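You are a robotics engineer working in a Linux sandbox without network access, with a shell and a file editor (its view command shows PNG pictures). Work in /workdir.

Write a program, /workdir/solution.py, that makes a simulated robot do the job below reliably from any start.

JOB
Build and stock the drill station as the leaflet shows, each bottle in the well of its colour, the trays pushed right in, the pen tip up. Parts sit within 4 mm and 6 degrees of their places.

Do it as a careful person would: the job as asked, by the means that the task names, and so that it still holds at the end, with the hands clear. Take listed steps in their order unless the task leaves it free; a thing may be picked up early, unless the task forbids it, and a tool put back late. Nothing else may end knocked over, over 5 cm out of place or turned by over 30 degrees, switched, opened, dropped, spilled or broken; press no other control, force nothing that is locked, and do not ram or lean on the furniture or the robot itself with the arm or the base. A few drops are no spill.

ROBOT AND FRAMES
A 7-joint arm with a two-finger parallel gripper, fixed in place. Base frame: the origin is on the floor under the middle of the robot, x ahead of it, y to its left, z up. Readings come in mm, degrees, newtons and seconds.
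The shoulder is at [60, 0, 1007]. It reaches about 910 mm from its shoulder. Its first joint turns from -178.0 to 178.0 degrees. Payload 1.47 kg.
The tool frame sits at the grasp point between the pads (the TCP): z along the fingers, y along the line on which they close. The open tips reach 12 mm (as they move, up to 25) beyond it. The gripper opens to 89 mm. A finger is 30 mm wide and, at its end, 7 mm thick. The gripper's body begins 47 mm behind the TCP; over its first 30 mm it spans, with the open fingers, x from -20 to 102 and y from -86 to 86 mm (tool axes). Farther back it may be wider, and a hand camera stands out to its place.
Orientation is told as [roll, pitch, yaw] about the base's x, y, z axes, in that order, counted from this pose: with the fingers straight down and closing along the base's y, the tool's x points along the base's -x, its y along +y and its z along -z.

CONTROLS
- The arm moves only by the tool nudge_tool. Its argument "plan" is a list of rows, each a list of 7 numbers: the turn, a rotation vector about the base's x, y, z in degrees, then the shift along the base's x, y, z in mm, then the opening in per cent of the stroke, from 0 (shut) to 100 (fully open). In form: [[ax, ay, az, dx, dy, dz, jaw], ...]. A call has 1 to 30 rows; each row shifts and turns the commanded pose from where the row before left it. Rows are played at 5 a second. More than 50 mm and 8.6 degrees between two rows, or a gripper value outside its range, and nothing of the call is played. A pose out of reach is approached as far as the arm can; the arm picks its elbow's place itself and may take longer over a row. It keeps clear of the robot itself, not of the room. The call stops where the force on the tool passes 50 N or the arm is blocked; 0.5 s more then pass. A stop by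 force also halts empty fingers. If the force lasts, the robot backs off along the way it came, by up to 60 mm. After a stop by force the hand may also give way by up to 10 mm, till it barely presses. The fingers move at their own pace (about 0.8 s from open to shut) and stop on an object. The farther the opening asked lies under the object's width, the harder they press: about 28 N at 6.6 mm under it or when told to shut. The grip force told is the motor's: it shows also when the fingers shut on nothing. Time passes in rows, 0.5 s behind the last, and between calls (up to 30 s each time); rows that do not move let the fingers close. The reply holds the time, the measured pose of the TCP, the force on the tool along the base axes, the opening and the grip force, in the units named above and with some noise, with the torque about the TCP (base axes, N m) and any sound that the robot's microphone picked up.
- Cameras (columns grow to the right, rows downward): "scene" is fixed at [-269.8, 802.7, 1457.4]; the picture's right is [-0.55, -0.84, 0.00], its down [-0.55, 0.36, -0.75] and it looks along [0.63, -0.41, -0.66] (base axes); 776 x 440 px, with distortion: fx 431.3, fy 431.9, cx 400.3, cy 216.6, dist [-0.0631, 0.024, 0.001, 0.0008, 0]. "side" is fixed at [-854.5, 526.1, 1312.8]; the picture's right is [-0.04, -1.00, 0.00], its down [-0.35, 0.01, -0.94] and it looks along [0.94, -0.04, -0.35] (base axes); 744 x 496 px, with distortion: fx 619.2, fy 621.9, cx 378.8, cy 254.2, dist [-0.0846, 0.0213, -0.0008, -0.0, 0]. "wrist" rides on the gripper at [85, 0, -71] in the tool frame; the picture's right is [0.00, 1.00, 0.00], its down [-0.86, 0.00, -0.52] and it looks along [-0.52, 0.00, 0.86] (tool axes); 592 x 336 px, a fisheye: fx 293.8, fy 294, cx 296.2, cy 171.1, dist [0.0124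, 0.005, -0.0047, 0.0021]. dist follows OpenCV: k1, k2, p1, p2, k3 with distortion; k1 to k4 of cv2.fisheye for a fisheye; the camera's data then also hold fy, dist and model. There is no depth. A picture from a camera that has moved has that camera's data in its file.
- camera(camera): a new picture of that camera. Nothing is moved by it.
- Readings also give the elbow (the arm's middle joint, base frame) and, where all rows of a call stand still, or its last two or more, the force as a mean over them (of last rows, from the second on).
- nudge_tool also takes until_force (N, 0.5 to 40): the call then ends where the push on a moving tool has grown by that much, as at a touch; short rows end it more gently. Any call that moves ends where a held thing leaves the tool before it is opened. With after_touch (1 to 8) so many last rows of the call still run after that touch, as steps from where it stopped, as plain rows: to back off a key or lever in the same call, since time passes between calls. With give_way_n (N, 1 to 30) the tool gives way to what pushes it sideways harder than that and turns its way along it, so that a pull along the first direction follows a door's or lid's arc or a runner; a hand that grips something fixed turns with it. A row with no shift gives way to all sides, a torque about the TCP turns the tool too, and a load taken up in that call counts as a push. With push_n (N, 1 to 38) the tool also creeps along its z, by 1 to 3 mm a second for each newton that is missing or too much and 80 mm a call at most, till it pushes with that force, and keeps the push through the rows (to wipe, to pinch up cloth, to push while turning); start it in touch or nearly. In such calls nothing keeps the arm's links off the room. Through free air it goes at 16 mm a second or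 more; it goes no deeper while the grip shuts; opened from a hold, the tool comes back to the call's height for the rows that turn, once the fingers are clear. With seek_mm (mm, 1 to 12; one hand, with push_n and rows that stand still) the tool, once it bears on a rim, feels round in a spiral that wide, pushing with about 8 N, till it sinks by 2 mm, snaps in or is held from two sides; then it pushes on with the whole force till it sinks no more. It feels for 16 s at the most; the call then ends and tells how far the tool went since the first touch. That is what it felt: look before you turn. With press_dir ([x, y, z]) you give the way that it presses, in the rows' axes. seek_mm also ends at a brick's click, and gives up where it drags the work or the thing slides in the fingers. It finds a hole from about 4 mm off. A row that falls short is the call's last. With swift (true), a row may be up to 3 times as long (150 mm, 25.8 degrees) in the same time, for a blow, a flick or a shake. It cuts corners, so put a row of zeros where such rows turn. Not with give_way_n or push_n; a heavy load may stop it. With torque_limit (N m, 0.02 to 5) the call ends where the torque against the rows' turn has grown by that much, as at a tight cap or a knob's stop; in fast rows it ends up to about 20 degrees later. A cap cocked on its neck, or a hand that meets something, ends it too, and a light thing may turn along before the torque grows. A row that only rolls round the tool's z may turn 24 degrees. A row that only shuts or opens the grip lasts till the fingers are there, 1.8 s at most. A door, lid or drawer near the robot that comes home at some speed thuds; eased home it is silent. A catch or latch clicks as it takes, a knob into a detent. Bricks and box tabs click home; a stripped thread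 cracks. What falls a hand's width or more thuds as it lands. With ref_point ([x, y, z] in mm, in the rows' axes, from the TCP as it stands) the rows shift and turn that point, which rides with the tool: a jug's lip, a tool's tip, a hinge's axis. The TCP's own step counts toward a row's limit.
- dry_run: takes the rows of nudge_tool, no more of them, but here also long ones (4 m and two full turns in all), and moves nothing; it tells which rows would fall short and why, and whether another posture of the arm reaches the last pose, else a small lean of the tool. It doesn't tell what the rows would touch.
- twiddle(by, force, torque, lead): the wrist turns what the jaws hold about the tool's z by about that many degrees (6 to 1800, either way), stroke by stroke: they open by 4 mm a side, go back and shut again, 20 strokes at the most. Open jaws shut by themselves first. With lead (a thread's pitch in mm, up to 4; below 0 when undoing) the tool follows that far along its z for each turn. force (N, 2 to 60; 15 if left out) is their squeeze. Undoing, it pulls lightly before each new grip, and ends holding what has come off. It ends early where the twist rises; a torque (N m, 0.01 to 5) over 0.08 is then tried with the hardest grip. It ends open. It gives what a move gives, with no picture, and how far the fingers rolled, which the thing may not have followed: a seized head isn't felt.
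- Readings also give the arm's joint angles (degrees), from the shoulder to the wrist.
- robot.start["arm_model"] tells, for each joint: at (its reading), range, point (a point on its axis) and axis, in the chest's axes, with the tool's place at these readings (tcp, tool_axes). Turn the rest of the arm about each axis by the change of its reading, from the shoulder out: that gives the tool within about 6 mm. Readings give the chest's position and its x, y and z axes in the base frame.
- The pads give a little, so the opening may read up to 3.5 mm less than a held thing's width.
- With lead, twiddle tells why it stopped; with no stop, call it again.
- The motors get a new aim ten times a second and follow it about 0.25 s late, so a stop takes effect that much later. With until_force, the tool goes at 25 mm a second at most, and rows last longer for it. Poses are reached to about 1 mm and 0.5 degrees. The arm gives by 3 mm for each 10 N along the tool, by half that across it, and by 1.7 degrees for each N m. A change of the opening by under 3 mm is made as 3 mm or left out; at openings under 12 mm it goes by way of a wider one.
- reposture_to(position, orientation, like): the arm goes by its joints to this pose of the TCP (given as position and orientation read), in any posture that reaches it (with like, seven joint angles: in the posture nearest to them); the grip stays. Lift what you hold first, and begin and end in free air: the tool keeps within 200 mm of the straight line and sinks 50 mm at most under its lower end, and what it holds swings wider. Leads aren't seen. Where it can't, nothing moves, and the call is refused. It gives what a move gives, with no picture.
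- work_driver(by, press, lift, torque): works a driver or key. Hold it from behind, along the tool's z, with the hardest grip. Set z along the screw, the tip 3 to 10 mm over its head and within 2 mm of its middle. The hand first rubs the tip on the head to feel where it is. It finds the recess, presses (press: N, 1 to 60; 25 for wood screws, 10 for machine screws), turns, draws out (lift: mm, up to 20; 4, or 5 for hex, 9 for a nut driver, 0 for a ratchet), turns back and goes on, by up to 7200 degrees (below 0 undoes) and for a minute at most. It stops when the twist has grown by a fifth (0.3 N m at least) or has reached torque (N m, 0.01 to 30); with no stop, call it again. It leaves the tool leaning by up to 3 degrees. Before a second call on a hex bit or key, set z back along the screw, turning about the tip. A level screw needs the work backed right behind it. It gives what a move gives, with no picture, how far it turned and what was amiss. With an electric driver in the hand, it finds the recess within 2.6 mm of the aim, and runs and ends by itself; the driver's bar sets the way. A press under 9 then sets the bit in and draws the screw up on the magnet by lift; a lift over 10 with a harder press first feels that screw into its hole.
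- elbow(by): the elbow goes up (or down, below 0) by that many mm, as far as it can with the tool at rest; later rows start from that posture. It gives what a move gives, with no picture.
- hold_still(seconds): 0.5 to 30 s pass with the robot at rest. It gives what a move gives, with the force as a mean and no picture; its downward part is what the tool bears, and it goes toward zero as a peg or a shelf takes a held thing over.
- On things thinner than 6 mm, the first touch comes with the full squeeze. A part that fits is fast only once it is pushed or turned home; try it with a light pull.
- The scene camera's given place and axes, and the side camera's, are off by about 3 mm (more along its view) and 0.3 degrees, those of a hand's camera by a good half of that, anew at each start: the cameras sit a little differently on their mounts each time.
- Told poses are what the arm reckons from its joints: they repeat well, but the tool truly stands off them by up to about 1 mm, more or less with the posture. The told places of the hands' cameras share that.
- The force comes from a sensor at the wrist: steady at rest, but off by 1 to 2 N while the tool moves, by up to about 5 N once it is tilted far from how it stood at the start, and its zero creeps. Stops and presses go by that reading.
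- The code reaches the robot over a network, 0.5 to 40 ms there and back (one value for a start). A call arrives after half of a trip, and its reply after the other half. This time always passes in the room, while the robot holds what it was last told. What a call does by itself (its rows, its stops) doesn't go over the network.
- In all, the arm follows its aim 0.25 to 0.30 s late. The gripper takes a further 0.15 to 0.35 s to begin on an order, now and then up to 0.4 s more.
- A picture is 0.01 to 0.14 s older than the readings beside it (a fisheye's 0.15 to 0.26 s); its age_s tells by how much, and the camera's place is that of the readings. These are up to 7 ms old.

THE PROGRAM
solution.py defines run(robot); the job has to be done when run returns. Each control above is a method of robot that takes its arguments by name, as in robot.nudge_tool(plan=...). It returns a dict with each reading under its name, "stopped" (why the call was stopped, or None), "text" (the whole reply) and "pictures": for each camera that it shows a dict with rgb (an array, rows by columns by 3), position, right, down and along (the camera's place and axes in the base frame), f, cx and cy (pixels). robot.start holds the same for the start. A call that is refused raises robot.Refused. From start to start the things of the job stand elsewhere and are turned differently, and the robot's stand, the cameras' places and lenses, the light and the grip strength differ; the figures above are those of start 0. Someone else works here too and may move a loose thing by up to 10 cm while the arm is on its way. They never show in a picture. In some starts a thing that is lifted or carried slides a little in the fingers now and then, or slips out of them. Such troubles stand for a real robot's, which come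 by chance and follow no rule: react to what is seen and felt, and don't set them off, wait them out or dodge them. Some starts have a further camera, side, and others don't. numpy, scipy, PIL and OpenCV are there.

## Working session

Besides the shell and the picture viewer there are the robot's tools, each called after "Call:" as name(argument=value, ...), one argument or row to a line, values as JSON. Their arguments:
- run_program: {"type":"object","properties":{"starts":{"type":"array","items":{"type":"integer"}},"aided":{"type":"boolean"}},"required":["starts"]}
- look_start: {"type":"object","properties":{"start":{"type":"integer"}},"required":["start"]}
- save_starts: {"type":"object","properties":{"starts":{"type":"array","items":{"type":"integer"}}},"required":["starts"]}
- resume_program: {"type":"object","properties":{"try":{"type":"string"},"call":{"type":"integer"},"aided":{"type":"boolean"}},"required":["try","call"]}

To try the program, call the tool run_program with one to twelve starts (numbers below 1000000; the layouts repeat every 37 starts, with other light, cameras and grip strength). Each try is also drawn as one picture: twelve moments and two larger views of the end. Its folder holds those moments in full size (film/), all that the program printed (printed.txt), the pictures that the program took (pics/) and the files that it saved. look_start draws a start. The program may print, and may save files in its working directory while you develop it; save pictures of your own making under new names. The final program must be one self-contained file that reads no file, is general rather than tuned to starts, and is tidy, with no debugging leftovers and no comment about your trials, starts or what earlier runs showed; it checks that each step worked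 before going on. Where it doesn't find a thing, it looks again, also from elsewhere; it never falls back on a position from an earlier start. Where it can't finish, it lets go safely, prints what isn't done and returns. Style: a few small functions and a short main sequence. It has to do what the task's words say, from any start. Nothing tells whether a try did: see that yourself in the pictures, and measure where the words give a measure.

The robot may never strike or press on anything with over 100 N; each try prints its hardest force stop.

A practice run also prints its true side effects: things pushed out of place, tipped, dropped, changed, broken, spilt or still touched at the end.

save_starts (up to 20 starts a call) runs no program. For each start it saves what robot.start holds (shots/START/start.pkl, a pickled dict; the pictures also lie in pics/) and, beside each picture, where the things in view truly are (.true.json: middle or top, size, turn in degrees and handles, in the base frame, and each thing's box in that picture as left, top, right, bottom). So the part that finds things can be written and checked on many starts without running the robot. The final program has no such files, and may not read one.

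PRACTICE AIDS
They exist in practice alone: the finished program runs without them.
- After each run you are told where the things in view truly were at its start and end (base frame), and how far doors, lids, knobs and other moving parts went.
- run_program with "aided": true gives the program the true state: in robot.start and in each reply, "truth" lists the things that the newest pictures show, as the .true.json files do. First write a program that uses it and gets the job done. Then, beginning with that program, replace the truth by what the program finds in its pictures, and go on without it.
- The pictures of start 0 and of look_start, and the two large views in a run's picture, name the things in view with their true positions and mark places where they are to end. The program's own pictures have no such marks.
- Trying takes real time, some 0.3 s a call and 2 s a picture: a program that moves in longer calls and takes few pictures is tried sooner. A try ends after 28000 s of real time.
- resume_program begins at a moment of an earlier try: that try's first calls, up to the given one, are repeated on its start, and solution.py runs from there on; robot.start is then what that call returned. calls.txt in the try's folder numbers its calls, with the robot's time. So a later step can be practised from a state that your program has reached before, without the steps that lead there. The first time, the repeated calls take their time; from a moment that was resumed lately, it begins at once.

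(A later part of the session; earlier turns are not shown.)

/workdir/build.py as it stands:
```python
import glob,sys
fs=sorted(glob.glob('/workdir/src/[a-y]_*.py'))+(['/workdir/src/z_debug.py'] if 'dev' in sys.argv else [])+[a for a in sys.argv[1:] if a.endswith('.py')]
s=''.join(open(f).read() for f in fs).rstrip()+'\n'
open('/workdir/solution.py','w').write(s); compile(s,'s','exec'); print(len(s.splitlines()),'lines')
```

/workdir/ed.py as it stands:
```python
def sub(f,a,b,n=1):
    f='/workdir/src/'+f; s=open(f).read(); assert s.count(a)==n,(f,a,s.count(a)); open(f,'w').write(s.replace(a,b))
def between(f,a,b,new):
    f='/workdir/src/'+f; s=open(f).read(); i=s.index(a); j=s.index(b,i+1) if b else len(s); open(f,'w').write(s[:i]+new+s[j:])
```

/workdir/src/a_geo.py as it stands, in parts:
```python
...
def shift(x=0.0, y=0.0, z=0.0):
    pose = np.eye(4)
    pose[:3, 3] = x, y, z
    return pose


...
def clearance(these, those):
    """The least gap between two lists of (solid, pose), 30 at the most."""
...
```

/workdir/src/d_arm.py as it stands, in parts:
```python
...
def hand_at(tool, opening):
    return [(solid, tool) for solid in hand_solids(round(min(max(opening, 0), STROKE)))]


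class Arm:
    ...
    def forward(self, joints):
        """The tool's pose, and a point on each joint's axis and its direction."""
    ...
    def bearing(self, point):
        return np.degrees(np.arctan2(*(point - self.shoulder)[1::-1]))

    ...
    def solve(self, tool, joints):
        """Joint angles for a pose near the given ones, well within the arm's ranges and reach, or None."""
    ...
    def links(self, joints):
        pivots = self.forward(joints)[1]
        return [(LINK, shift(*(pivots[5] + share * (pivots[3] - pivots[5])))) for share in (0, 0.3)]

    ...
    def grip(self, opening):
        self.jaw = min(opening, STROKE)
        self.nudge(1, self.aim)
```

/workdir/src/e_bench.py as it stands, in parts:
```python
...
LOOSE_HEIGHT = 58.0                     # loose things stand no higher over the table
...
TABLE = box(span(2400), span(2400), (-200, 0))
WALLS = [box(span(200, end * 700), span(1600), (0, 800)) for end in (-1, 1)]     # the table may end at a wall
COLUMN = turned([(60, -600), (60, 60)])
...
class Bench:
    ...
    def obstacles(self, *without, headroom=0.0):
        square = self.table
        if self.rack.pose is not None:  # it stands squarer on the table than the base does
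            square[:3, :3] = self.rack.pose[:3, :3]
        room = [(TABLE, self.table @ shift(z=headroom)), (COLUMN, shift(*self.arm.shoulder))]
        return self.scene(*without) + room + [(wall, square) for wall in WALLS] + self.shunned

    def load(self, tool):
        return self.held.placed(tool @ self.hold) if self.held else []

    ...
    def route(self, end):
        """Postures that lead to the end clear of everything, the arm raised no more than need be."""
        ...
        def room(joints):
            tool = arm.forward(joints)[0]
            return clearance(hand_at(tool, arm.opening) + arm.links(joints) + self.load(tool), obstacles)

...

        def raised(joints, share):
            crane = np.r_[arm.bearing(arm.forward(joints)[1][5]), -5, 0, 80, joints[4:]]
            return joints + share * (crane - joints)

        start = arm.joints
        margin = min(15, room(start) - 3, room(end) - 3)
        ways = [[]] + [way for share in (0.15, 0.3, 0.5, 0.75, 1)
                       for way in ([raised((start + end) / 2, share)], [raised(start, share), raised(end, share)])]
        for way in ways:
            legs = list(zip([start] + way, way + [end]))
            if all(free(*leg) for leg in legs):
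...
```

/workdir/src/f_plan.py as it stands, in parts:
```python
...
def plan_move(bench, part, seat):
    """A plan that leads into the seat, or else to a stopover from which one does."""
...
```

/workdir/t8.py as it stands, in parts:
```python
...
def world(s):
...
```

```bash
cd /workdir; cat src/f_plan.py; cat t8.py
```

```text
# ---------------------------------------------------------------- choosing how to take a part

@dataclass(eq=False)
class Seat:
    """Where a part is to go, in the station's frame."""
    pose: np.ndarray
    depth: float                # how far it slides in
    way_out: tuple = (0, 0, 1)
    ride: float = 0.0           # how high over its seat it slides
    final: bool = True          # False where it is only set down

    def short_by(self, distance):
        """The shift, in the station's frame, of a part that still has so far to go."""
        return distance * np.array(self.way_out, float) + (0, 0, self.ride)


@dataclass(eq=False)
class Passage:
    """The hand's way between free air and a part: straight down from the hover, then along the lane."""
    tool: np.ndarray
    hover: np.ndarray
    postures: list              # (cost, joints at the hover), the easiest first
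    opening: float

    @property
    def rise(self):
        return self.hover[2, 3] - self.tool[2, 3]


class Plan:
    """A grip with its two passages; goal is the seat's pose, or one that is alike."""

    def __init__(self, grip, seat, taking, placing, goal):
        self.grip, self.seat, self.taking, self.placing, self.goal = grip, seat, taking, placing, goal
        self.cost, self.start, self.end = min(
            ((grip.cost + first + second + abs(start - end) @ [1, 1, 1, 1, 2, 1, 0.5] / 120, start, end)
             for (first, start), (second, end) in product(taking.postures, placing.postures)), key=lambda entry: entry[0])


def lean(tool):
    return angle(tool[:3, 2], np.array([0, 0, -1]))


def passage(bench, part, grip, pose, lane, gaps):
    """The way to a part at a pose with this grip, or None. The fingers stand off by the wider of two gaps if they can."""
    arm, tool, others = bench.arm, pose @ grip.tool, bench.obstacles(part)
    if not arm.within_reach(tool):
        return None
    wide, narrow = (clearance(hand_at(tool, grip.width + 2 * gap), others) for gap in gaps)
    gap, least = (gaps[0], wide) if wide > min(narrow, 4) - 0.5 else (gaps[1], narrow)
    opening, roomy = grip.width + 2 * gap, bench.scene(part) + [(TABLE, bench.table @ shift(z=LOOSE_HEIGHT))]
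    steps = [share * lane for share in np.linspace(0, 1, 1 + int(norm(lane) / 20))[1:]]
    steps += [lane + (0, 0, height) for height in range(12, 220, 12)]
    tools = [tool]
    for step in steps:
        tools.insert(0, shift(*step) @ tool)
        hand = hand_at(tools[0], opening)
        least = min(least, clearance(hand, others))
        if least < 0.8:
            return None
        if step[2] > 40 and min(clearance(hand, roomy + part.placed(pose)),
                                clearance(part.placed(shift(*step) @ pose), roomy)) > 22:
            break
    cost, postures = lean(tool) / 10 + max(5 - least, 0) + (gaps[0] - gap) / 2, []
    for guess in arm.postures(tool):
        track = arm.follow(tools[:-1:2] + [tool], guess)
        if track and min(clearance(arm.links(joints), others) for joints in track) > 0:
            postures.append((cost + max(map(arm.strain, track)), track[0]))
    return Passage(tool, tools[0], sorted(postures, key=lambda entry: entry[0]), opening) if postures else None


def alike(part, pose):
    """All poses in which the part looks as at this one."""
    return [pose @ turn(z=spin) for spin in range(0, 360, part.period or 15)]


def promising(bench, pairs):
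    """Of (pose, grip) pairs, those with the hand from above, the easiest first."""
    def effort(pair):
        tool = pair[0] @ pair[1].tool
        return lean(tool) / 10 + abs(bench.arm.roll(tool)) / 90 + pair[1].cost

    return sorted((pair for pair in pairs if lean(pair[0] @ pair[1].tool) < 58), key=effort)


def ways_in(bench, part, grip, seat, known):
    """The best (passage, goal) that brings a part held with this grip into the seat, or None."""
    lane = bench.base.pose[:3, :3] @ seat.short_by(seat.depth + 8) * (seat.ride > 0)
    found = []
    for goal, _ in promising(bench, [(goal, grip) for goal in alike(part, seat.pose)]):
        pose = bench.base.pose @ goal
        key = (np.round(pose @ grip.tool, 2) + 0).tobytes()
        if key not in known:
            known[key] = passage(bench, part, grip, pose, lane, (5, 3))
        if known[key]:
            found.append((known[key], goal))
    return min(found, key=lambda entry: entry[0].postures[0][0], default=None)


def best_plan(bench, part, pose, seat, known, enough=6):
    """The best of the first few ways to move a part from a pose into a seat, or None."""
    plans = []
    for _, grip in promising(bench, [(pose, grip) for grip in part.grips]):
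        taking = passage(bench, part, grip, pose, np.zeros(3), (8, 4.5))
        placing = taking and ways_in(bench, part, grip, seat, known)
        if placing:
            plans.append(Plan(grip, seat, taking, *placing))
        if len(plans) == enough:
            break
    return min(plans, key=lambda plan: plan.cost, default=None)


def stopovers(bench, part):
    """Free places before the base where the part could be set down as it last rested."""
    rest = max(part.rests, key=lambda rest: rest[2, 2] * part.pose[2, 2] - abs(rest[2, 2] - part.pose[2, 2]))
    rest, scene = shift(*-carry(rest, part.middle)[:2], -BASE_HEIGHT) @ rest, bench.scene(part)
    for yaw in sorted(range(-150, 181, 30), key=abs):
        poses = [shift(x, -135) @ turn(z=yaw) @ rest for x in (30, 0, 60, -30, 90, -60, 120)]
        rooms = [clearance(part.placed(bench.base.pose @ pose), scene) // 5 for pose in poses]
        if max(rooms) > 0:
            yield Seat(poses[np.argmax(rooms)], 0, final=False)


def plan_move(bench, part, seat):
    """A plan that leads into the seat, or else to a stopover from which one does."""
    known = {}
    direct = best_plan(bench, part, part.pose, seat, known)
    if direct and direct.cost < 22:
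        return direct
    choices = [(direct.cost, direct)] if direct else []
    for stopover in stopovers(bench, part):
        onward = best_plan(bench, part, bench.base.pose @ stopover.pose, seat, known, 1)
        first = onward and best_plan(bench, part, part.pose, stopover, {}, 3)
        if first:
            choices.append(((first.cost + onward.cost) / 2 + 10, first))
    if not choices:
        raise Setback(f"no grip leads from where the {part.name} is to its place")
    return min(choices, key=lambda choice: choice[0])[1]


def plan_onward(bench, seats):
    """A plan that brings the held part, as it now sits in the fingers, into one of the seats, or else sets it down."""
    arm, part = bench.arm, bench.held
    grip, here = Grip(inv(bench.hold), arm.opening), Passage(arm.tool, arm.tool, [(0, arm.joints)], arm.opening)
    origin = Seat(inv(bench.base.pose) @ part.pose, TAB * bool(part.slots and part.pose[2, 2] > 0.9), final=False)
    for seat in chain(seats, [origin], stopovers(bench, part)):
        placing = ways_in(bench, part, grip, seat, {})
        if placing:
            return Plan(grip, seat, here, *placing)
    raise Setback(f"the {part.name} cannot be put down as it is held")


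from dev import *
import time
class R: 
    def __init__(s,k): s.start=load(k)
LF=pickle.load(open('leaflets.pkl','rb'))
def world(s):
    bench=Bench(R(s)); steps=leaflet_steps(); T=truth(s); N={p.name:p for p,_ in steps}
    b=[t for t in T if t['name']=='station base'][0]; bench.base.pose=shift(*b['centre'][:2],762)@turn(z=b['yaw'])
    sides=sorted([t for t in T if 'side' in t['name']],key=lambda t:norm(np.array(t['centre'])-b['centre']))
    for n,t in zip(('left side','right side'),sides): N[n].pose=shift(*t['centre'][:2],762)@turn(z=t['yaw'])@shift(-3)
    rack=rack_part(); rack.pose=N['left side'].pose@shift(90); N['back'].pose=rack.pose@shift(40); N['pen'].pose=rack.pose@shift(100)
    for t in T:
        w=t['name'].split(); c=t['centre']
        if w[-1]=='tray': N[w[0]+' tray'].pose=shift(*c[:2],746)@turn(z=t['yaw'])@shift(0,60)
        if w[-1]=='roof': N['roof'].pose=shift(*c[:2],746)@turn(z=t['yaw'])
        if w[-1]=='bottle':
            p=N[w[0]+' bottle']
            if c[2]>762: p.pose=shift(*c[:2],746)
            else:
                out=np.sign((inv(bench.base.pose)@np.r_[c,1])[0]); p.pose=shift(*c)@turn(z=b['yaw']+(0 if out>0 else 180))@turn(y=90)@shift(z=-25.4)
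    L=leaflet_part(); L.pose=LF[s] if s not in(2,34) else None
    bench.things+=[p for p,_ in steps]+[rack,L]
    return bench,steps
if __name__=='__main__':
  ONLY=[a for a in sys.argv[1:] if not a.isdigit()]
  for s in [int(a) for a in sys.argv[1:] if a.isdigit()]:
    bench,steps=world(s); t0=time.time(); out=[]
    for p,seat in steps:
        if p.pose is not None and (len(ONLY)==0 or any(o in p.name for o in ONLY)):
            for leg in range(3):
                try:
                    pl=plan_move(bench,p,seat)
                    r1=bench.route(pl.start); bench.arm.joints=pl.start; bench.held=p; bench.hold=inv(pl.grip.tool); bench.arm.opening=pl.grip.width
                    r2=bench.route(pl.end); bench.arm.joints=pl.end; bench.held=None
                except Setback as e: out.append(f'!!{p.name}:{e}'); bench.held=None; break
                if pl.cost>5 or pl.seat is not seat or len(r1)>3 or len(r2)>3: out.append('%s%s %d/%d c%.0f%s%s'%(p.name.replace(' bottle','').replace(' tray','T').replace(' side',''),'' if pl.seat is seat else '[PARK]',lean(pl.taking.tool),lean(pl.placing.tool),pl.cost,('F' if abs(pl.start[4])>100 else '')+('f' if abs(pl.end[4])>100 else '')+('H' if 'tray' in p.name and pl.grip.tool[1,0]<0 else ''),'' if len(r1)+len(r2)==2 else ' v%d%d'%(len(r1),len(r2))))
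                if ONLY: out.append(str(pl.end.round().astype(int).tolist()))
                p.pose=bench.base.pose@pl.goal
                if pl.seat is seat: break
        p.pose=bench.base.pose@seat.pose
    print(s,'%.0fs'%(time.time()-t0),' | '.join(out),flush=True)
```

```bash
cd /workdir; cat src/g_job.py src/z_debug.py
```

```text
# ---------------------------------------------------------------- handling

PROBES = np.vstack([(0, 0), circle(1.3, count=6), circle(2.6, count=6)[:, ::-1]])


def take(bench, part, plan):
    """Goes over the part, makes sure of its place, grips it and lifts it."""
    arm, grip, way = bench.arm, plan.grip, plan.taking
    arm.grip(way.opening)
    bench.travel(way.hover, plan.start)
    for height in (32, 0):
        pose, score = settle(part, part.pose, [bench.snap()], bench.scene(part), (5, 5, 1), 0.15)
        if score < CONFIRMED or norm((carry(pose, part.middle) - carry(part.pose, part.middle))[:2]) > 6:
            raise Setback(f"the {part.name} is not where it was")
        part.pose, tool = pose, pose @ grip.tool
        arm.align(shift(z=arm.aim[2, 3] - tool[2, 3]) @ tool)
        if arm.glide(shift(z=height) @ tool, 4, until_force=5) and arm.tool[2, 3] - tool[2, 3] > 4:
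            raise Setback(f"the fingers met something at the {part.name}")
    arm.grip(0)
    if not -4.5 < arm.opening - grip.width < 2:
        raise Setback(f"the fingers missed the {part.name}")
    astray = carry(inv(arm.tool), tool[:3, 3]) * (1, 0, 1)
    bench.held, bench.hold = part, shift(*astray) @ inv(grip.tool)
    bench.check(arm.advance(20 * UP, 3))
    bench.check(arm.glide(shift(z=way.rise) @ tool))


def regauge(bench, view):
    """Measures how the part sits in the fingers; it may have slid or swivelled between the pads."""
    arm, part, scene = bench.arm, bench.held, bench.scene()
    tips = arm.tool @ shift(z=tip_reach(arm.opening) - 6)

    def tried(slide):
        guess = tips @ slide @ inv(tips) @ arm.tool @ bench.hold
        return fit(part, guess, [view], scene, (3, 1, 3, 0.5, 4, 1.5), tips)

    pose, score = tried(np.eye(4))
    if score < 0.7:
        slides = [shift(x, 0, z) for radius in (5, 10) for x, z in circle(radius, count=8)]
        slides += [turn(y=swivel) for swivel in (-22, -14, -7, 7, 14, 22)]
        pose, score = max((pose, max(score + 0.15, 0.6)), *map(tried, slides), key=score_of)
    if agreement(part, pose, [view], scene) > CONFIRMED:
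        bench.hold = inv(arm.tool) @ pose


def line_up(bench, plan):
    """Takes a picture of the held part and the base; raises if the plan no longer fits them."""
    view, middle = bench.snap(), bench.base.pose[:3, 3]
    bench.check(None)
    regauge(bench, view)
    if not track_base(bench, [view]) and plan.seat.final:
        track_base(bench, bench.look(middle, 330) + bench.look(middle, 330, 30, 35), lost=True)
        raise Setback("the base is not where it was")
    offset, rotation = difference(plan.grip.tool, inv(bench.hold))
    if norm(offset) > 4.5 or norm(rotation) > 4:
        raise Setback(f"the {bench.held.name} has shifted in the fingers")


class Lane:
    """The hand's last straight way, on which it brings a part into its seat."""

    def __init__(self, bench, plan):
        self.arm, self.seat, self.axes = bench.arm, plan.seat, bench.base.pose[:3, :3]
        self.home, self.out = bench.base.pose @ plan.goal @ inv(bench.hold), self.axes @ plan.seat.way_out

    def at(self, distance, aside=(0, 0)):
        return shift(*self.axes @ (self.seat.short_by(distance) + (*aside, 0))) @ self.home

    def to_go(self):
        return (self.arm.tool[:3, 3] - self.home[:3, 3]) @ self.out

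    def press(self, distance, stride, force):
        """Goes on from where the hand is till so much is left to go; tells whether a touch stopped it."""
        return self.arm.advance((distance - self.to_go()) * self.out, stride, until_force=force)

    def enter(self):
        """Goes to the lane's mouth: over it first, then down."""
        mouth = self.at(self.seat.depth + 8)
        return (self.arm.glide(shift(z=self.arm.aim[2, 3] - mouth[2, 3]) @ mouth)
                or self.arm.glide(mouth, 5, until_force=6))

    def lower_in(self):
        """Lowers the part into its hole; where it bears on the rim, tries again a little to each side."""
        arm, depth = self.arm, self.seat.depth
        for aside in PROBES:
            arm.align(self.at(depth + 3, aside))
            if not (self.press(depth - 4.5, 0.7, 3) and self.press(depth - 4.5, 0.7, 3)) or arm.opening < 2.5:
                break
        if self.to_go() < depth - 3 and self.press(-3, 1, 5) and self.to_go() > 2.5:
            self.press(-3, 1, 8)
        return self.to_go() < depth / 2

    def slide_in(self):
        """Slides the part in over its rails till it meets the back, and lowers it onto them."""
        arm, depth = self.arm, self.seat.depth
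        for aside in (0, -1, 1, -2, 2):
            arm.align(self.at(depth + 4, (aside, 0)))
            if not (self.press(depth - 10, 1, 3) and self.press(depth - 10, 1, 3)) or arm.opening < 2.5:
                break
        for distance, stride, force in ((8, 4, 3), (8, 2, 5), (-5, 0.8, 2.5)):
            if distance + 1 < self.to_go() < depth - 6:
                self.press(distance, stride, force)
        if self.to_go() < 3.5:
            arm.advance(-(self.seat.ride + 2) * UP, 0.5, until_force=2)
        return self.to_go() < 3.5

    def leave(self, rise):
        self.arm.advance(25 * self.out, 8)
        self.arm.advance(self.out * (60, 60, 0) + max(rise - 25 * self.out[2], 0) * UP)


def deliver(bench, plan):
    """Carries the held part to the plan's seat, puts it in and lets go."""
    arm, part, seat = bench.arm, bench.held, plan.seat
    bench.travel(plan.placing.hover, plan.end)
    line_up(bench, plan)
    bench.check(Lane(bench, plan).enter())
    if seat.depth:
        line_up(bench, plan)
    lane = Lane(bench, plan)
    if not seat.depth:
        lane.press(-12, 1, 3)
    elif not (lane.slide_in() if seat.ride else lane.lower_in()):
        bench.check(None)
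        arm.advance((seat.depth + 8 - lane.to_go()) * lane.out, 5)
        raise Setback(f"the {part.name} does not go in")
    bench.check(None)
    part.pose, bench.held = arm.tool @ bench.hold, None
    arm.grip(plan.placing.opening)
    lane.leave(plan.placing.rise)


def push_home(bench, plan):
    """Pushes a tray that stands out right in, with the shut fingers on its handle's end."""
    lane = Lane(bench, plan)
    bench.arm.grip(0)
    bench.travel(plan.placing.hover, plan.end)
    bench.check(lane.enter())
    if not lane.press(45, 3, 3):
        lane.press(20, 1, 3)
    lane.leave(plan.placing.rise)


def misfit(bench, part, seat, views):
    """How far the views show the part off its seat, 1 being the tolerance; None if they do not show it there."""
    goal = min((bench.base.pose @ pose for pose in alike(part, seat.pose)), key=lambda pose: norm(pose - part.pose))
    guesses = [goal] + [shift(*bench.base.pose[:3, :3] @ seat.way_out * short) @ goal for short in (6, 12)]
    pose, score = best_fit(part, guesses, views, bench.scene(part), (3, 3, 2, 2, 2, 3), 0.5)
    if score < SEEN:
        return None
    part.pose = pose
    return max(norm(carry(pose, part.middle) - carry(goal, part.middle)) / 4, norm(difference(goal, pose)[1]) / 6)


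def confirm(bench, part, seat):
    """Like misfit, by a look from where the hand is and, if that leaves a doubt, from elsewhere."""
    views, off = [], None
    for how in (None, (230, 0, 40), (230, 40, 15)):
        if off is None or off > 0.8:
            views = (views[1:] + bench.look(carry(part.pose, part.middle), *how)) if how else [bench.snap()]
            track_base(bench, views)
            off = misfit(bench, part, seat, views)
    return off


def recover(bench, part):
    """After a setback, brings the hand into free air; a part that it does not hold has to be looked for."""
    arm = bench.arm
    if bench.held and arm.opening < 2.5:
        bench.held = None
        part.lose(arm.tool[:3, 3])
    elif not bench.held and part.pose is not None:
        part.lose()
    if not bench.held:
        arm.grip(max(arm.jaw, arm.opening + 10))
    arm.advance(max(bench.table[2, 3] + 190 - arm.tool[2, 3], 0) * UP, 10)


def seated(bench, part, plan):
    """Checks a part that was just put in; one that is off its seat or found elsewhere has to be taken again."""
    bench.fitted.append(part)
    off, put = confirm(bench, part, plan.seat), part.pose
    if plan.seat.ride and off is not None and off > 0.8:
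        push_home(bench, plan)
        off = confirm(bench, part, plan.seat)
    if off is None and not find_again(bench, part.lose()):
        print(f"the {part.name} went in, but cannot be seen there")
        part.pose, off = put, 0
    if off is None or off > 1.3:
        bench.fitted.remove(part)
    return part in bench.fitted


def assemble(bench, part, seat):
    """Brings one part into its seat, trying again after a setback; tells whether it is there."""
    for _ in range(12):
        try:
            if bench.held:
                retries += 1
                plan = plan_onward(bench, [plan.seat] if retries < 4 else [])
            elif part.pose is not None or find_again(bench, part):
                plan, retries = plan_move(bench, part, seat), 0
                take(bench, part, plan)
            else:
                return False
            deliver(bench, plan)
            if not plan.seat.final:
                part.lose()
            elif seated(bench, part, plan):
                return True
        except Setback as setback:
            print(setback)
            if part in bench.fitted:
                return True
            recover(bench, part)
    return False


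def put_down(bench):
    """Lets go of what the hand still holds: at a free place, or else straight below."""
    try:
        deliver(bench, plan_onward(bench, []))
    except Setback:
        bench.arm.advance(-400 * UP, 10, until_force=4)
        bench.arm.grip(bench.arm.opening + 15)
        bench.arm.advance(100 * UP)


def leaflet_steps():
    """The parts with their seats, in the leaflet's order."""
    steps = [(bottle_part(colour), Seat(shift(*well, -WELL_DEPTH), WELL_DEPTH)) for colour, well in WELLS.items()]
    steps += [(side_part("left side"), Seat(shift(-SIDE_X, TOWER_Y), TAB)),
              (side_part("right side"), Seat(shift(SIDE_X, TOWER_Y) @ turn(z=180), TAB)),
              (back_part(), Seat(shift(0, BACK_Y), TAB)),
              (roof_part(), Seat(shift(0, TOWER_Y, TOWER_HEIGHT), 8))]
    steps += [(tray_part(colour), Seat(shift(0, BACK_Y - 3, top), 98, (0, -1, 0), 3))
              for colour, top in RAIL_TOPS.items()]
    return steps + [(pen_part(), Seat(shift(*PEN_HOLE, -2.5), TAB)),
                    (pot_part(), Seat(shift(0, TOWER_Y, TOWER_HEIGHT + 8), 12))]


def build(bench, steps):
    for part, seat in steps:
        if not assemble(bench, part, seat):
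            raise Setback(f"giving up at the {part.name}")
    bench.arm.advance(60 * UP)


def run(robot):
    bench, steps = Bench(robot), leaflet_steps()
    parts = [part for part, _ in steps]
    try:
        survey(bench, parts)
        build(bench, steps)
    except Setback as setback:
        print(setback)
        if bench.held:
            put_down(bench)
    print("not done:", ", ".join(part.name for part in parts if part not in bench.fitted) or "nothing")




# ================= development hooks
import pickle, sys, traceback
_L = open("log.txt", "w"); _S = []; _B = [None]; _T = [0.0]
def log(*a):
    _L.write("%6.1f " % _T[0] + " ".join(str(x) for x in a) + "\n"); _L.flush()
def r1(v, n=1): return np.round(np.asarray(v, float), n).tolist()
def loc(P):
    b = _B[0].base.pose
    return r1((inv(b) @ P)[:3, 3]) if b is not None else r1(P[:3, 3])
_note = Arm.note
def note(self, reply, aim=None):
    _T[0] = reply["time_s"]; self.reply = reply; self.force = reply["force"]
    t = reply["text"]
    for line in t.split("\n"):
        if any(k in line.lower() for k in ("sound", "heard", "thud", "click", "seek", "short", "left the")): log("   TEXT", line[:250])
    return _note(self, reply, aim)
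Arm.note = note
def _wrap_move(name):
    f = getattr(Arm, name)
    def g(self, *a, **k):
        before = self.tool
        r = f(self, *a, **k)
        tool = a[0] if name == "glide" else (a[1] if len(a) > 1 else None)
        e = difference(inv(_B[0].base.pose) @ tool, inv(_B[0].base.pose) @ self.tool) if tool is not None else ([], [])
        log("  ", name, loc(self.tool), "err", r1(e[0]), r1(e[1]), "F", r1(self.force), "w", self.opening,
            "J" + str(r1(self.joints, 0)) + (" dJ %.0f" % abs(self.joints - a[0]).max()) if name == "swing" else "J%d,%d" % (self.joints[4], self.joints[6]), k.get("until_force", ""), (r or "").replace("stopped in row", "STOP")[:60].split(": the force on the tool changed")[0])
        return r
    setattr(Arm, name, g)
_wrap_move("glide"); _wrap_move("swing")
_grip = Arm.grip
def grip(self, o):
    _grip(self, o); log("   grip", round(o, 1), "->", self.opening, self.reply["grasp_force"], "F", r1(self.force))
Arm.grip = grip
_init = Bench.__init__
def init(self, robot):
    _init(self, robot); _B[0] = self
    pickle.dump({k: robot.start[k] for k in ("arm_model", "chest position")}, open("start.pkl", "wb"))
Bench.__init__ = init
_snap = Bench.snap
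def snap(self):
    v = _snap(self); v.n = len(_S)
    _S.append(dict(tool=self.arm.tool, opening=self.arm.opening, mount=self.mount, balance=self.balance, held=self.held and self.held.name, hold=self.hold,
                   poses={t.name: t.pose for t in self.things}, cam={k: x for k, x in v.lens.items() if k != "rgb"}, fits=[], why=sys._getframe(1).f_code.co_name))
    pickle.dump(_S, open("states.pkl", "wb"))
    return v
Bench.snap = snap
_fit = fit
def fit(part, guess, views, *a, **k):
    pose, score = _fit(part, guess, views, *a, **k)
    who = sys._getframe(1).f_code.co_name
    if who == "best_fit": who = sys._getframe(2).f_code.co_name
    if who not in ("search", "settle", "grounded", "calibrate", "<listcomp>", "<genexpr>", "<lambda>") and hasattr(views[0], "n"):
        b = _B[0].base.pose; d = difference(inv(b) @ guess @ shift(*part.middle), inv(b) @ pose @ shift(*part.middle))
        if who != "tried" or sys._getframe(2).f_code.co_name == "regauge" and (not _S[views[-1].n]["fits"] or score > max(f[3] for f in _S[views[-1].n]["fits"]) + .03): log(" fit", who, part.name, "pic", views[-1].n, "score %.2f" % score, "d", r1(d[0]), r1(d[1]))
        _S[views[-1].n]["fits"].append((part.name, guess, pose, score))
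    return pose, score
_settle = settle
def settle(part, guess, views, *a, **k):
    pose, score = _settle(part, guess, views, *a, **k)
    if sys._getframe(1).f_code.co_name == "take":
        b = _B[0].base.pose; d = difference(inv(b) @ guess @ shift(*part.middle), inv(b) @ pose @ shift(*part.middle))
        log(" fit take", part.name, "pic", views[-1].n, "score %.2f" % score, "d", r1(d[0]), r1(d[1]))
        _S[views[-1].n]["fits"].append((part.name, guess, pose, score))
    return pose, score
_search = Bench.search
def search(self, part, views, *a, **k):
    r = _search(self, part, views, *a, **k)
    log(" search", part.name, len(views), r and (loc(part.pose), "yaw %.0f tilt %.1f score %.2f" % (np.degrees(np.arctan2(*(inv(self.base.pose) @ part.pose)[1::-1, 1])) - 90,
        angle(part.pose[:3, 2], np.array([0, 0, 1.])), agreement(part, part.pose, views, self.scene(part)))))
    return r
Bench.search = search
_plan_move = plan_move
def plan_move(bench, part, seat):
    p = _plan_move(bench, part, seat)
    log("PLAN", part.name, "" if p.seat is seat else "PARK", "lean %.0f/%.0f cost %.1f w %.1f" % (lean(p.taking.tool), lean(p.placing.tool), p.cost, p.grip.width), r1(p.start, 0), r1(p.end, 0))
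    return p
_plan_onward = plan_onward
def plan_onward(bench, seats):
    p = _plan_onward(bench, seats)
    log("ONWARD", "final" if p.seat.final else "PARK", loc(bench.base.pose @ p.goal), "lean %.0f" % lean(p.placing.tool))
    return p
_misfit = misfit
def misfit(bench, part, seat, views):
    r = _misfit(bench, part, seat, views); log("MISFIT", part.name, r and round(r, 2), loc(part.pose)); return r
for _n in ("lower_in", "slide_in"):
    def _g(self, f=getattr(Lane, _n), n=_n):
        t = _T[0]; r = f(self); log("INSERT", n, r, "to go %.1f" % self.to_go(), "took %.0f" % (_T[0] - t)); return r
    setattr(Lane, _n, _g)
_sb = Setback.__init__
def sb(self, *a):
    _sb(self, *a); log("SETBACK", *a)
Setback.__init__ = sb
_run = run
def run(robot):
    try:
        _run(robot)
    except Exception:
        log(traceback.format_exc()); print(traceback.format_exc()[-600:])
    b = _B[0]
    for t in b.things:
        if t.pose is not None: log("END", t.name, loc(t.pose))
    log("BASE", r1(b.base.pose[:3, 3]))
    pickle.dump(_S, open("states.pkl", "wb"))
```

```bash
cd /workdir; cat dev.py | head -60; python t8.py 4 5 11 14 tray
```

```text
import glob,pickle,json,sys
src=''.join(open(f).read() for f in sorted(glob.glob('/workdir/src/[a-y]_*.py')))
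exec(compile(src,'core','exec'),globals())
from util import save,sheet,truth,load
def overlay(view,items,sc=2,scene=(),crop=None):
    im=cv2.resize(view.lens['rgb'],None,fx=sc,fy=sc,interpolation=cv2.INTER_CUBIC); U=[]
    for part,pose in items:
        t=Trace(view,part,pose,[s for s in scene if s[0] not in part.solids],1.5)
        if len(t.pixels)==0: continue
        for (u,v),s in zip((t.pixels+.5)*sc-.5,t.support()):
            cv2.circle(im,(int(round(u)),int(round(v))),1,(0,255,255) if s>.5 else (255,0,255),-1); U.append((u,v))
    if crop and U:
        U=np.array(U); a=np.maximum(U.min(0)-crop,0).astype(int); b=(U.max(0)+crop).astype(int); im=im[a[1]:b[1],a[0]:b[0]]
    return im
def yaw(P): return np.degrees(np.arctan2(P[1,0],P[0,0]))
def wview(c,w=89):
    told=shift(*c['position']); told[:3,:3]=np.transpose([c[a] for a in ('right','down','along')])
    M=shift(85,0,-71); M[:3,:3]=np.transpose([[0,1,0],[-.856,0,-.517],[-.517,0,.856]])
    return View(c,hand_at(told@inv(M),w)[:6])
def dataset(s):
    S=pickle.load(open(f'/workdir/runs/006_start{s}/shots.pkl','rb')); V=[wview(c) for _,c,_ in S]
    b=[t for t in truth(s) if t['name']=='station base'][0]
    base=base_part(); base.pose=shift(*b['centre'][:2],762)@turn(z=b['yaw'])
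    m,bal=calibrate(base,[V[i] for i in (0,1,2,5)])
    for v in V: v.correct(m,bal)
    return base,V
class Run:
    def __init__(s,d):
        s.d=glob.glob(f'/workdir/runs/{d}')[0]; s.S=pickle.load(open(s.d+'/states.pkl','rb'))
        s.files=sorted(f for f in glob.glob(s.d+'/pics/*_wrist.png'))
        s.files=s.files[len(s.files)-len(s.S):]
        s.parts={p.name:p for p in [p for p,_ in leaflet_steps()]+[base_part(),rack_part(),leaflet_part()]}
    def view(s,i):
        st=s.S[i]; c=dict(st['cam']); c['rgb']=cv2.imread(s.files[i])[...,::-1].copy()
        v=View(c,hand_at(st['tool'],st['opening'])[:6]); k=s.S[max(i,min(5,len(s.S)-1))]; v.correct(k['mount'],k['balance']); return v
    def scene(s,i,*without):
        st=s.S[i]; return [x for n,P in st['poses'].items() if P is not None and n not in without and n!=st['held'] for x in s.parts[n].placed(P)]
    def show(s,i,sc=2,crop=None,only=None):
        st=s.S[i]; return overlay(s.view(i),[(s.parts[n],P) for n,g,P,x in st['fits'] if not only or only in n],sc,s.scene(i,*[f[0] for f in st['fits']]),crop)
4 11s blueT 15/15 c14H | [94, -47, -50, 154, -47, 53, -145] | pinkT 15/15 c13 | [43, -31, 0, 158, 0, 38, 0] | yellowT[PARK] 0/0 c9H v13 | [31, -4, 0, 138, 0, 45, 78] | !!yellow tray:no free way | tealT 15/15 c11 v32 | [43, -30, 0, 159, 0, 37, 0]
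5 10s blueT 15/15 c11H | [70, -33, 3, 158, -8, 42, -145] | pinkT 15/15 c10 | [69, -32, 5, 158, -7, 41, 34] | !!yellow tray:no free way | tealT 15/15 c12 v12 | [69, -32, 5, 159, -8, 40, 34]
11 10s blueT 15/15 c13H | [109, -27, -56, 143, -37, 43, -147] | pinkT[PARK] 0/0 c2H | [52, 5, 0, 132, 0, 44, -113] | !!pink tray:no free way | yellowT 15/15 c9 | [50, -15, 1, 146, -2, 34, 7] | tealT 15/15 c10 v12 | [50, -15, 1, 146, -2, 33, 7]
14 9s blueT 15/15 c13H | [115, -39, -67, 141, -50, 50, -146] | pinkT 15/15 c9 v12 | [44, -15, 0, 145, 1, 35, -3] | !!yellow tray:no free way | tealT 15/15 c12 v12 | [44, -14, 0, 146, 1, 33, -3]
```

```bash
cd /workdir; cat > t35.py <<'EOF'
from t8 import *
def why(bench,joints):
    arm=bench.arm; tool=arm.forward(joints)[0]
    mine=[('hand',hand_at(tool,arm.opening)),('links',arm.links(joints)),('load',bench.load(tool))]
    ob=bench.obstacles(headroom=LOOSE_HEIGHT); names={}
    for t in bench.things:
        for s in t.solids: names[id(s)]=t.name
    names[id(TABLE)]='table'; names[id(COLUMN)]='column'
    for w in WALLS: names[id(w)]='wall'
    r=[(clearance(m,[o]),n,names.get(id(o[0]))) for n,m in mine for o in ob if m]
    return min(r,key=lambda x:x[0])
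for s in [int(a) for a in sys.argv[1:]]:
    bench,steps=world(s)
    for p,seat in steps:
        if p.pose is not None and 'tray' in p.name:
            for leg in range(3):
                pl=plan_move(bench,p,seat)
                try:
                    w='r1'; end=pl.start
                    r1=bench.route(pl.start); bench.arm.joints=pl.start; bench.held=p; bench.hold=inv(pl.grip.tool); bench.arm.opening=pl.grip.width
                    w='r2'; end=pl.end
                    r2=bench.route(pl.end); bench.arm.joints=pl.end; bench.held=None
                except Setback as e:
                    print(s,p.name,w,bench.arm.joints.round(),end.round())
                    for j in np.linspace(bench.arm.joints,end,8): print('   ',(inv(bench.base.pose)@bench.arm.forward(j)[0])[:3,3].round(),why(bench,j))
                    bench.held=None; bench.arm.joints=pl.end
                p.pose=bench.base.pose@pl.goal
                if pl.seat is seat: break
        p.pose=bench.base.pose@seat.pose
EOF
python t35.py 4 5 11 14
```

```text
4 yellow tray r2 [  15.    6.    2.  129.   17.   53. -127.] [ 43. -31.  -0. 158.   0.  37.  -0.]
    [ 149. -135.   96.] (30.0, 'hand', 'base')
    [ 126. -138.  109.] (np.float64(26.466093737398676), 'load', 'roof')
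    [ 104. -143.  120.] (np.float64(11.338175701742877), 'load', 'roof')
    [  83. -149.  130.] (np.float64(0.37680909237816707), 'load', 'roof')
    [  61. -156.  139.] (np.float64(-4.835024416666359), 'load', 'roof')
    [  40. -164.  146.] (np.float64(2.4136019807559848), 'load', 'roof')
    [  20. -173.  152.] (np.float64(12.715460286417738), 'load', 'roof')
    [   0. -183.  156.] (np.float64(25.503697435110993), 'load', 'roof')
5 yellow tray r2 [ 76.  61.   8.  48.  22.  56. -68.] [  55.   -2.   -1.  140.   34.   58. -132.]
    [-366.   89.   99.] (30.0, 'hand', 'base')
    [-316.   82.  107.] (30.0, 'hand', 'base')
    [-261.   66.  113.] (30.0, 'hand', 'base')
    [-203.   41.  116.] (30.0, 'hand', 'base')
    [-145.    6.  117.] (np.float64(-4.146504653910224), 'load', 'roof')
    [-90. -39. 115.] (np.float64(-5.84832285240218), 'load', 'roof')
    [-43. -93. 108.] (np.float64(-5.142179963757382), 'load', 'right side')
    [  -4. -155.   98.] (np.float64(24.999834279760663), 'load', 'pink tray')
5 yellow tray r2 [ 78.  -9.   1. 146. -21.  46. 110.] [ 69. -32.   5. 159.  -7.  40.  34.]
    [ -21. -165.   97.] (np.float64(25.04422205656028), 'load', 'pink tray')
    [ -19. -168.  106.] (np.float64(16.777978594579253), 'load', 'roof')
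    [ -16. -170.  116.] (np.float64(9.88286105459947), 'load', 'roof')
    [ -14. -173.  125.] (np.float64(4.4953392472283475), 'load', 'roof')
    [ -11. -176.  133.] (np.float64(1.8283139684339744), 'load', 'roof')
    [  -7. -178.  141.] (np.float64(5.490087176871849), 'load', 'roof')
    [  -4. -181.  149.] (np.float64(14.841194478191436), 'load', 'roof')
    [  -0. -183.  156.] (np.float64(25.500877990507323), 'load', 'roof')
11 pink tray r2 [ 59.   2.  -2. 136. -23.  40.  90.] [ 50. -15.   1. 146.  -2.  35.   7.]
    [ -21. -164.   96.] (np.float64(25.110663511053488), 'load', 'roof')
    [ -19. -167.  106.] (np.float64(16.80872506783936), 'load', 'roof')
    [ -16. -170.  115.] (np.float64(9.690071095180876), 'load', 'roof')
    [ -13. -173.  124.] (np.float64(4.26105123818985), 'load', 'roof')
    [ -10. -175.  133.] (np.float64(1.4434545627659432), 'load', 'roof')
    [  -7. -178.  142.] (np.float64(5.553697621391247), 'load', 'roof')
    [  -4. -181.  151.] (np.float64(16.1780269851615), 'load', 'roof')
    [   0. -183.  159.] (np.float64(28.52700091602851), 'load', 'roof')
14 yellow tray r2 [ 76.  49.  -6.  74. -12.  30.  31.] [ 49.  17.  -2. 114. -27.  67. 136.]
    [-327.   95.   99.] (30.0, 'hand', 'base')
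    [-261.   81.   92.] (np.float64(23.21516979607311), 'load', 'table')
    [-197.   59.   87.] (np.float64(17.327383583435964), 'load', 'table')
    [-136.   29.   85.] (np.float64(14.390508581330508), 'load', 'table')
    [-79.  -9.  84.] (np.float64(9.477442981454196), 'hand', 'roof')
    [-26. -52.  87.] (np.float64(-6.2807424800031235), 'hand', 'left side')
    [  22. -101.   91.] (np.float64(3.212450570963199), 'hand', 'roof')
    [  64. -155.   98.] (np.float64(23.708187998484096), 'load', 'roof')
14 yellow tray r2 [ 27.   4.   2. 133.  22.  42. -94.] [ 44. -14.  -0. 145.   1.  34.  -3.]
    [  81. -164.   96.] (np.float64(23.717718275497514), 'load', 'roof')
    [  70. -167.  105.] (np.float64(15.492871758446949), 'load', 'roof')
    [  59. -169.  114.] (np.float64(8.877147888044504), 'load', 'roof')
    [  48. -172.  123.] (np.float64(3.3474583100484523), 'load', 'roof')
    [  36. -174.  131.] (np.float64(0.3135388442888285), 'load', 'roof')
    [  24. -177.  140.] (np.float64(2.614385194051679), 'load', 'roof')
    [  12. -180.  148.] (np.float64(13.005501224983517), 'load', 'roof')
    [  -0. -183.  156.] (np.float64(25.521601837433792), 'load', 'roof')
```

```bash
cd /workdir; python - <<'EOF'
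from ed import *
sub('e_bench.py','''        def raised(joints, share):
            crane = np.r_[arm.bearing(arm.forward(joints)[1][5]), -5, 0, 80, joints[4:]]
            return joints + share * (crane - joints)

        start = arm.joints
        margin = min(15, room(start) - 3, room(end) - 3)
        ways = [[]] + [way for share in (0.15, 0.3, 0.5, 0.75, 1)
                       for way in ([raised((start + end) / 2, share)], [raised(start, share), raised(end, share)])]
        for way in ways:
''','''        def craned(joints, share):
            crane = np.r_[arm.bearing(arm.forward(joints)[1][5]), -5, 0, 80, joints[4:]]
            return joints + share * (crane - joints)

        def lifted(joints, share):
            higher = arm.solve(shift(z=200 * share) @ arm.forward(joints)[0], joints)
            return craned(joints, share) if higher is None else higher

        def ways():
            yield []
            for share, raised in product((0.15, 0.3, 0.5, 0.75, 1), (lifted, craned)):
                yield [raised((start + end) / 2, share)]
                yield [raised(start, share), raised(end, share)]

        start = arm.joints
        margin = min(15, room(start) - 3, room(end) - 3)
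        for way in ways():
''')
EOF
(python t8.py $(seq 0 18) > o1.txt &  python t8.py $(seq 19 36) > o2.txt; wait); cat o1.txt o2.txt | grep -c '!!'; cat o1.txt o2.txt | grep -o '^[0-9]* [0-9]*s\|!![^|]*' | tr '\n' ' '
```

```text
Still running in the background as job /tmp/bash_jobs.1000/be5433176e06 (pid 5808).
```

```bash
cd /workdir; cat /tmp/bash_jobs.1000/be5433176e06/stdout; echo; sort -n o1.txt o2.txt | cut -c1-330 | head -14
```

```text
0
0 41s 1 44s 2 15s 3 57s 4 61s 5 42s 6 34s 7 58s 8 15s 9 17s 10 36s 11 40s 12 78s 13 16s 14 21s 15 44s 16 88s 17 23s 18 16s 19 17s 20 38s 21 37s 22 36s 23 23s 24 80s 25 38s 26 43s 27 36s 28 64s 29 34s 30 18s 31 35s 32 22s 33 15s 34 39s 35 39s 36 16s 
0 41s yellow 30/30 c8 v12 | blue[PARK] 15/0 c11 v33 | blue 45/45 c15 v21 | right 10/10 c7 v12 | back 20/20 c13 v12 | blueT 15/15 c12H v21 | pinkT 15/15 c9 v12 | yellowT 15/15 c10 | tealT 15/15 c10 v12 | pen 15/15 c6
1 44s blue[PARK] 0/0 c4 v32 | blue 35/55 c18 v14 | purple 0/0 c3 v43 | blueT 15/15 c16FfH v21 | pinkT 15/15 c15H v31 | yellowT 15/15 c15H | tealT 15/15 c16 v12
2 15s blueT 15/15 c16fH v12 | pinkT 15/15 c16FfH | yellowT 15/15 c15FfH | tealT 15/15 c20Ff v12
3 57s orange[PARK] 0/0 c1 v21 | orange 35/55 c13 | yellow 30/30 c11 v22 | blue[PARK] 15/0 c7 v33 | blue 35/55 c14F v21 | right 10/10 c7 v12 | back 10/10 c11 v12 | blueT 15/15 c12H v21 | pinkT 15/15 c9 | yellowT 25/25 c16 | tealT 15/15 c10 v12
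4 61s red[PARK] 0/0 c6 | red 45/45 c14 v21 | blue[PARK] 0/0 c5 v21 | blue 35/55 c15 v14 | right 10/10 c5 | back 10/10 c7 | blueT 15/15 c14H v21 | pinkT 15/15 c13 | yellowT[PARK] 0/0 c9H v13 | yellowT 15/15 c11 v13 | tealT 15/15 c11 v12
5 42s red[PARK] 0/0 c8 | red 45/45 c14 v33 | yellow 15/15 c8 | blueT 15/15 c11H v21 | pinkT 15/15 c10 | yellowT[PARK] 30/30 c15H v13 | yellowT 15/15 c11 v23 | tealT 15/15 c12 v12
6 34s orange[PARK] 0/0 c5 v21 | orange 45/45 c14 v21 | blueT 15/15 c15H v21 | pinkT 15/15 c15FfH v31 | yellowT 15/15 c14H v31 | tealT 15/15 c16 v12
7 58s orange[PARK] 0/0 c3 v21 | orange 45/45 c14 v22 | yellow 15/15 c8 | blue[PARK] 0/0 c3 v33 | blue 35/55 c16 v14 | blueT 15/15 c12H v21 | pinkT 15/15 c10 | yellowT 15/15 c10 | tealT 15/15 c13H v12
8 15s yellow 15/15 c7 | blueT 15/15 c13H v21 | pinkT 15/15 c11 | yellowT 15/15 c11 | tealT 15/15 c13 v12
9 17s yellow 0/0 c6 | blueT 15/15 c15FfH v21 | pinkT 15/15 c16fH v32 | yellowT 15/15 c16fH v22 | tealT 15/15 c14H v22
10 36s yellow 15/15 c6 | teal[PARK] 0/0 c3 | teal 45/45 c14 v21 | blue 0/0 c4 v43 | blueT 15/15 c11H v21 | pinkT 15/15 c10 | yellowT 15/15 c10 | tealT 15/15 c12 v12
11 40s orange[PARK] 0/0 c1 v21 | orange 35/55 c13 | yellow 30/30 c8 v22 | right 10/10 c7 v12 | back 20/20 c12 v13 | blueT 15/15 c13H v21 | pinkT[PARK] 0/0 c2H | pinkT 15/15 c9 v13 | yellowT 15/15 c9 | tealT 15/15 c10 v12 | pen 15/15 c6
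12 78s red[PARK] 0/0 c1 | red 45/45 c13 v22 | orange[PARK] 0/0 c6 v33 | orange 45/45 c14 v32 | yellow 15/15 c7 | blue[PARK] 15/0 c6 v33 | blue 35/55 c15 v14 | right 10/10 c5 v12 | back 10/10 c7 v12 | blueT 15/15 c14H v21 | pinkT 15/15 c10 v12 | yellowT 15/15 c10 | tealT 15/15 c14 v12
13 16s yellow 30/30 c8 v12 | blueT 15/15 c12H v21 | pinkT 15/15 c10 | yellowT 15/15 c10 | tealT 15/15 c13 v12
```

```bash
cd /workdir; python build.py dev && python -c "import ast;ast.parse(open('solution.py').read())" && python -m pyflakes solution.py 2>/dev/null | head
```

```text
1507 lines
```

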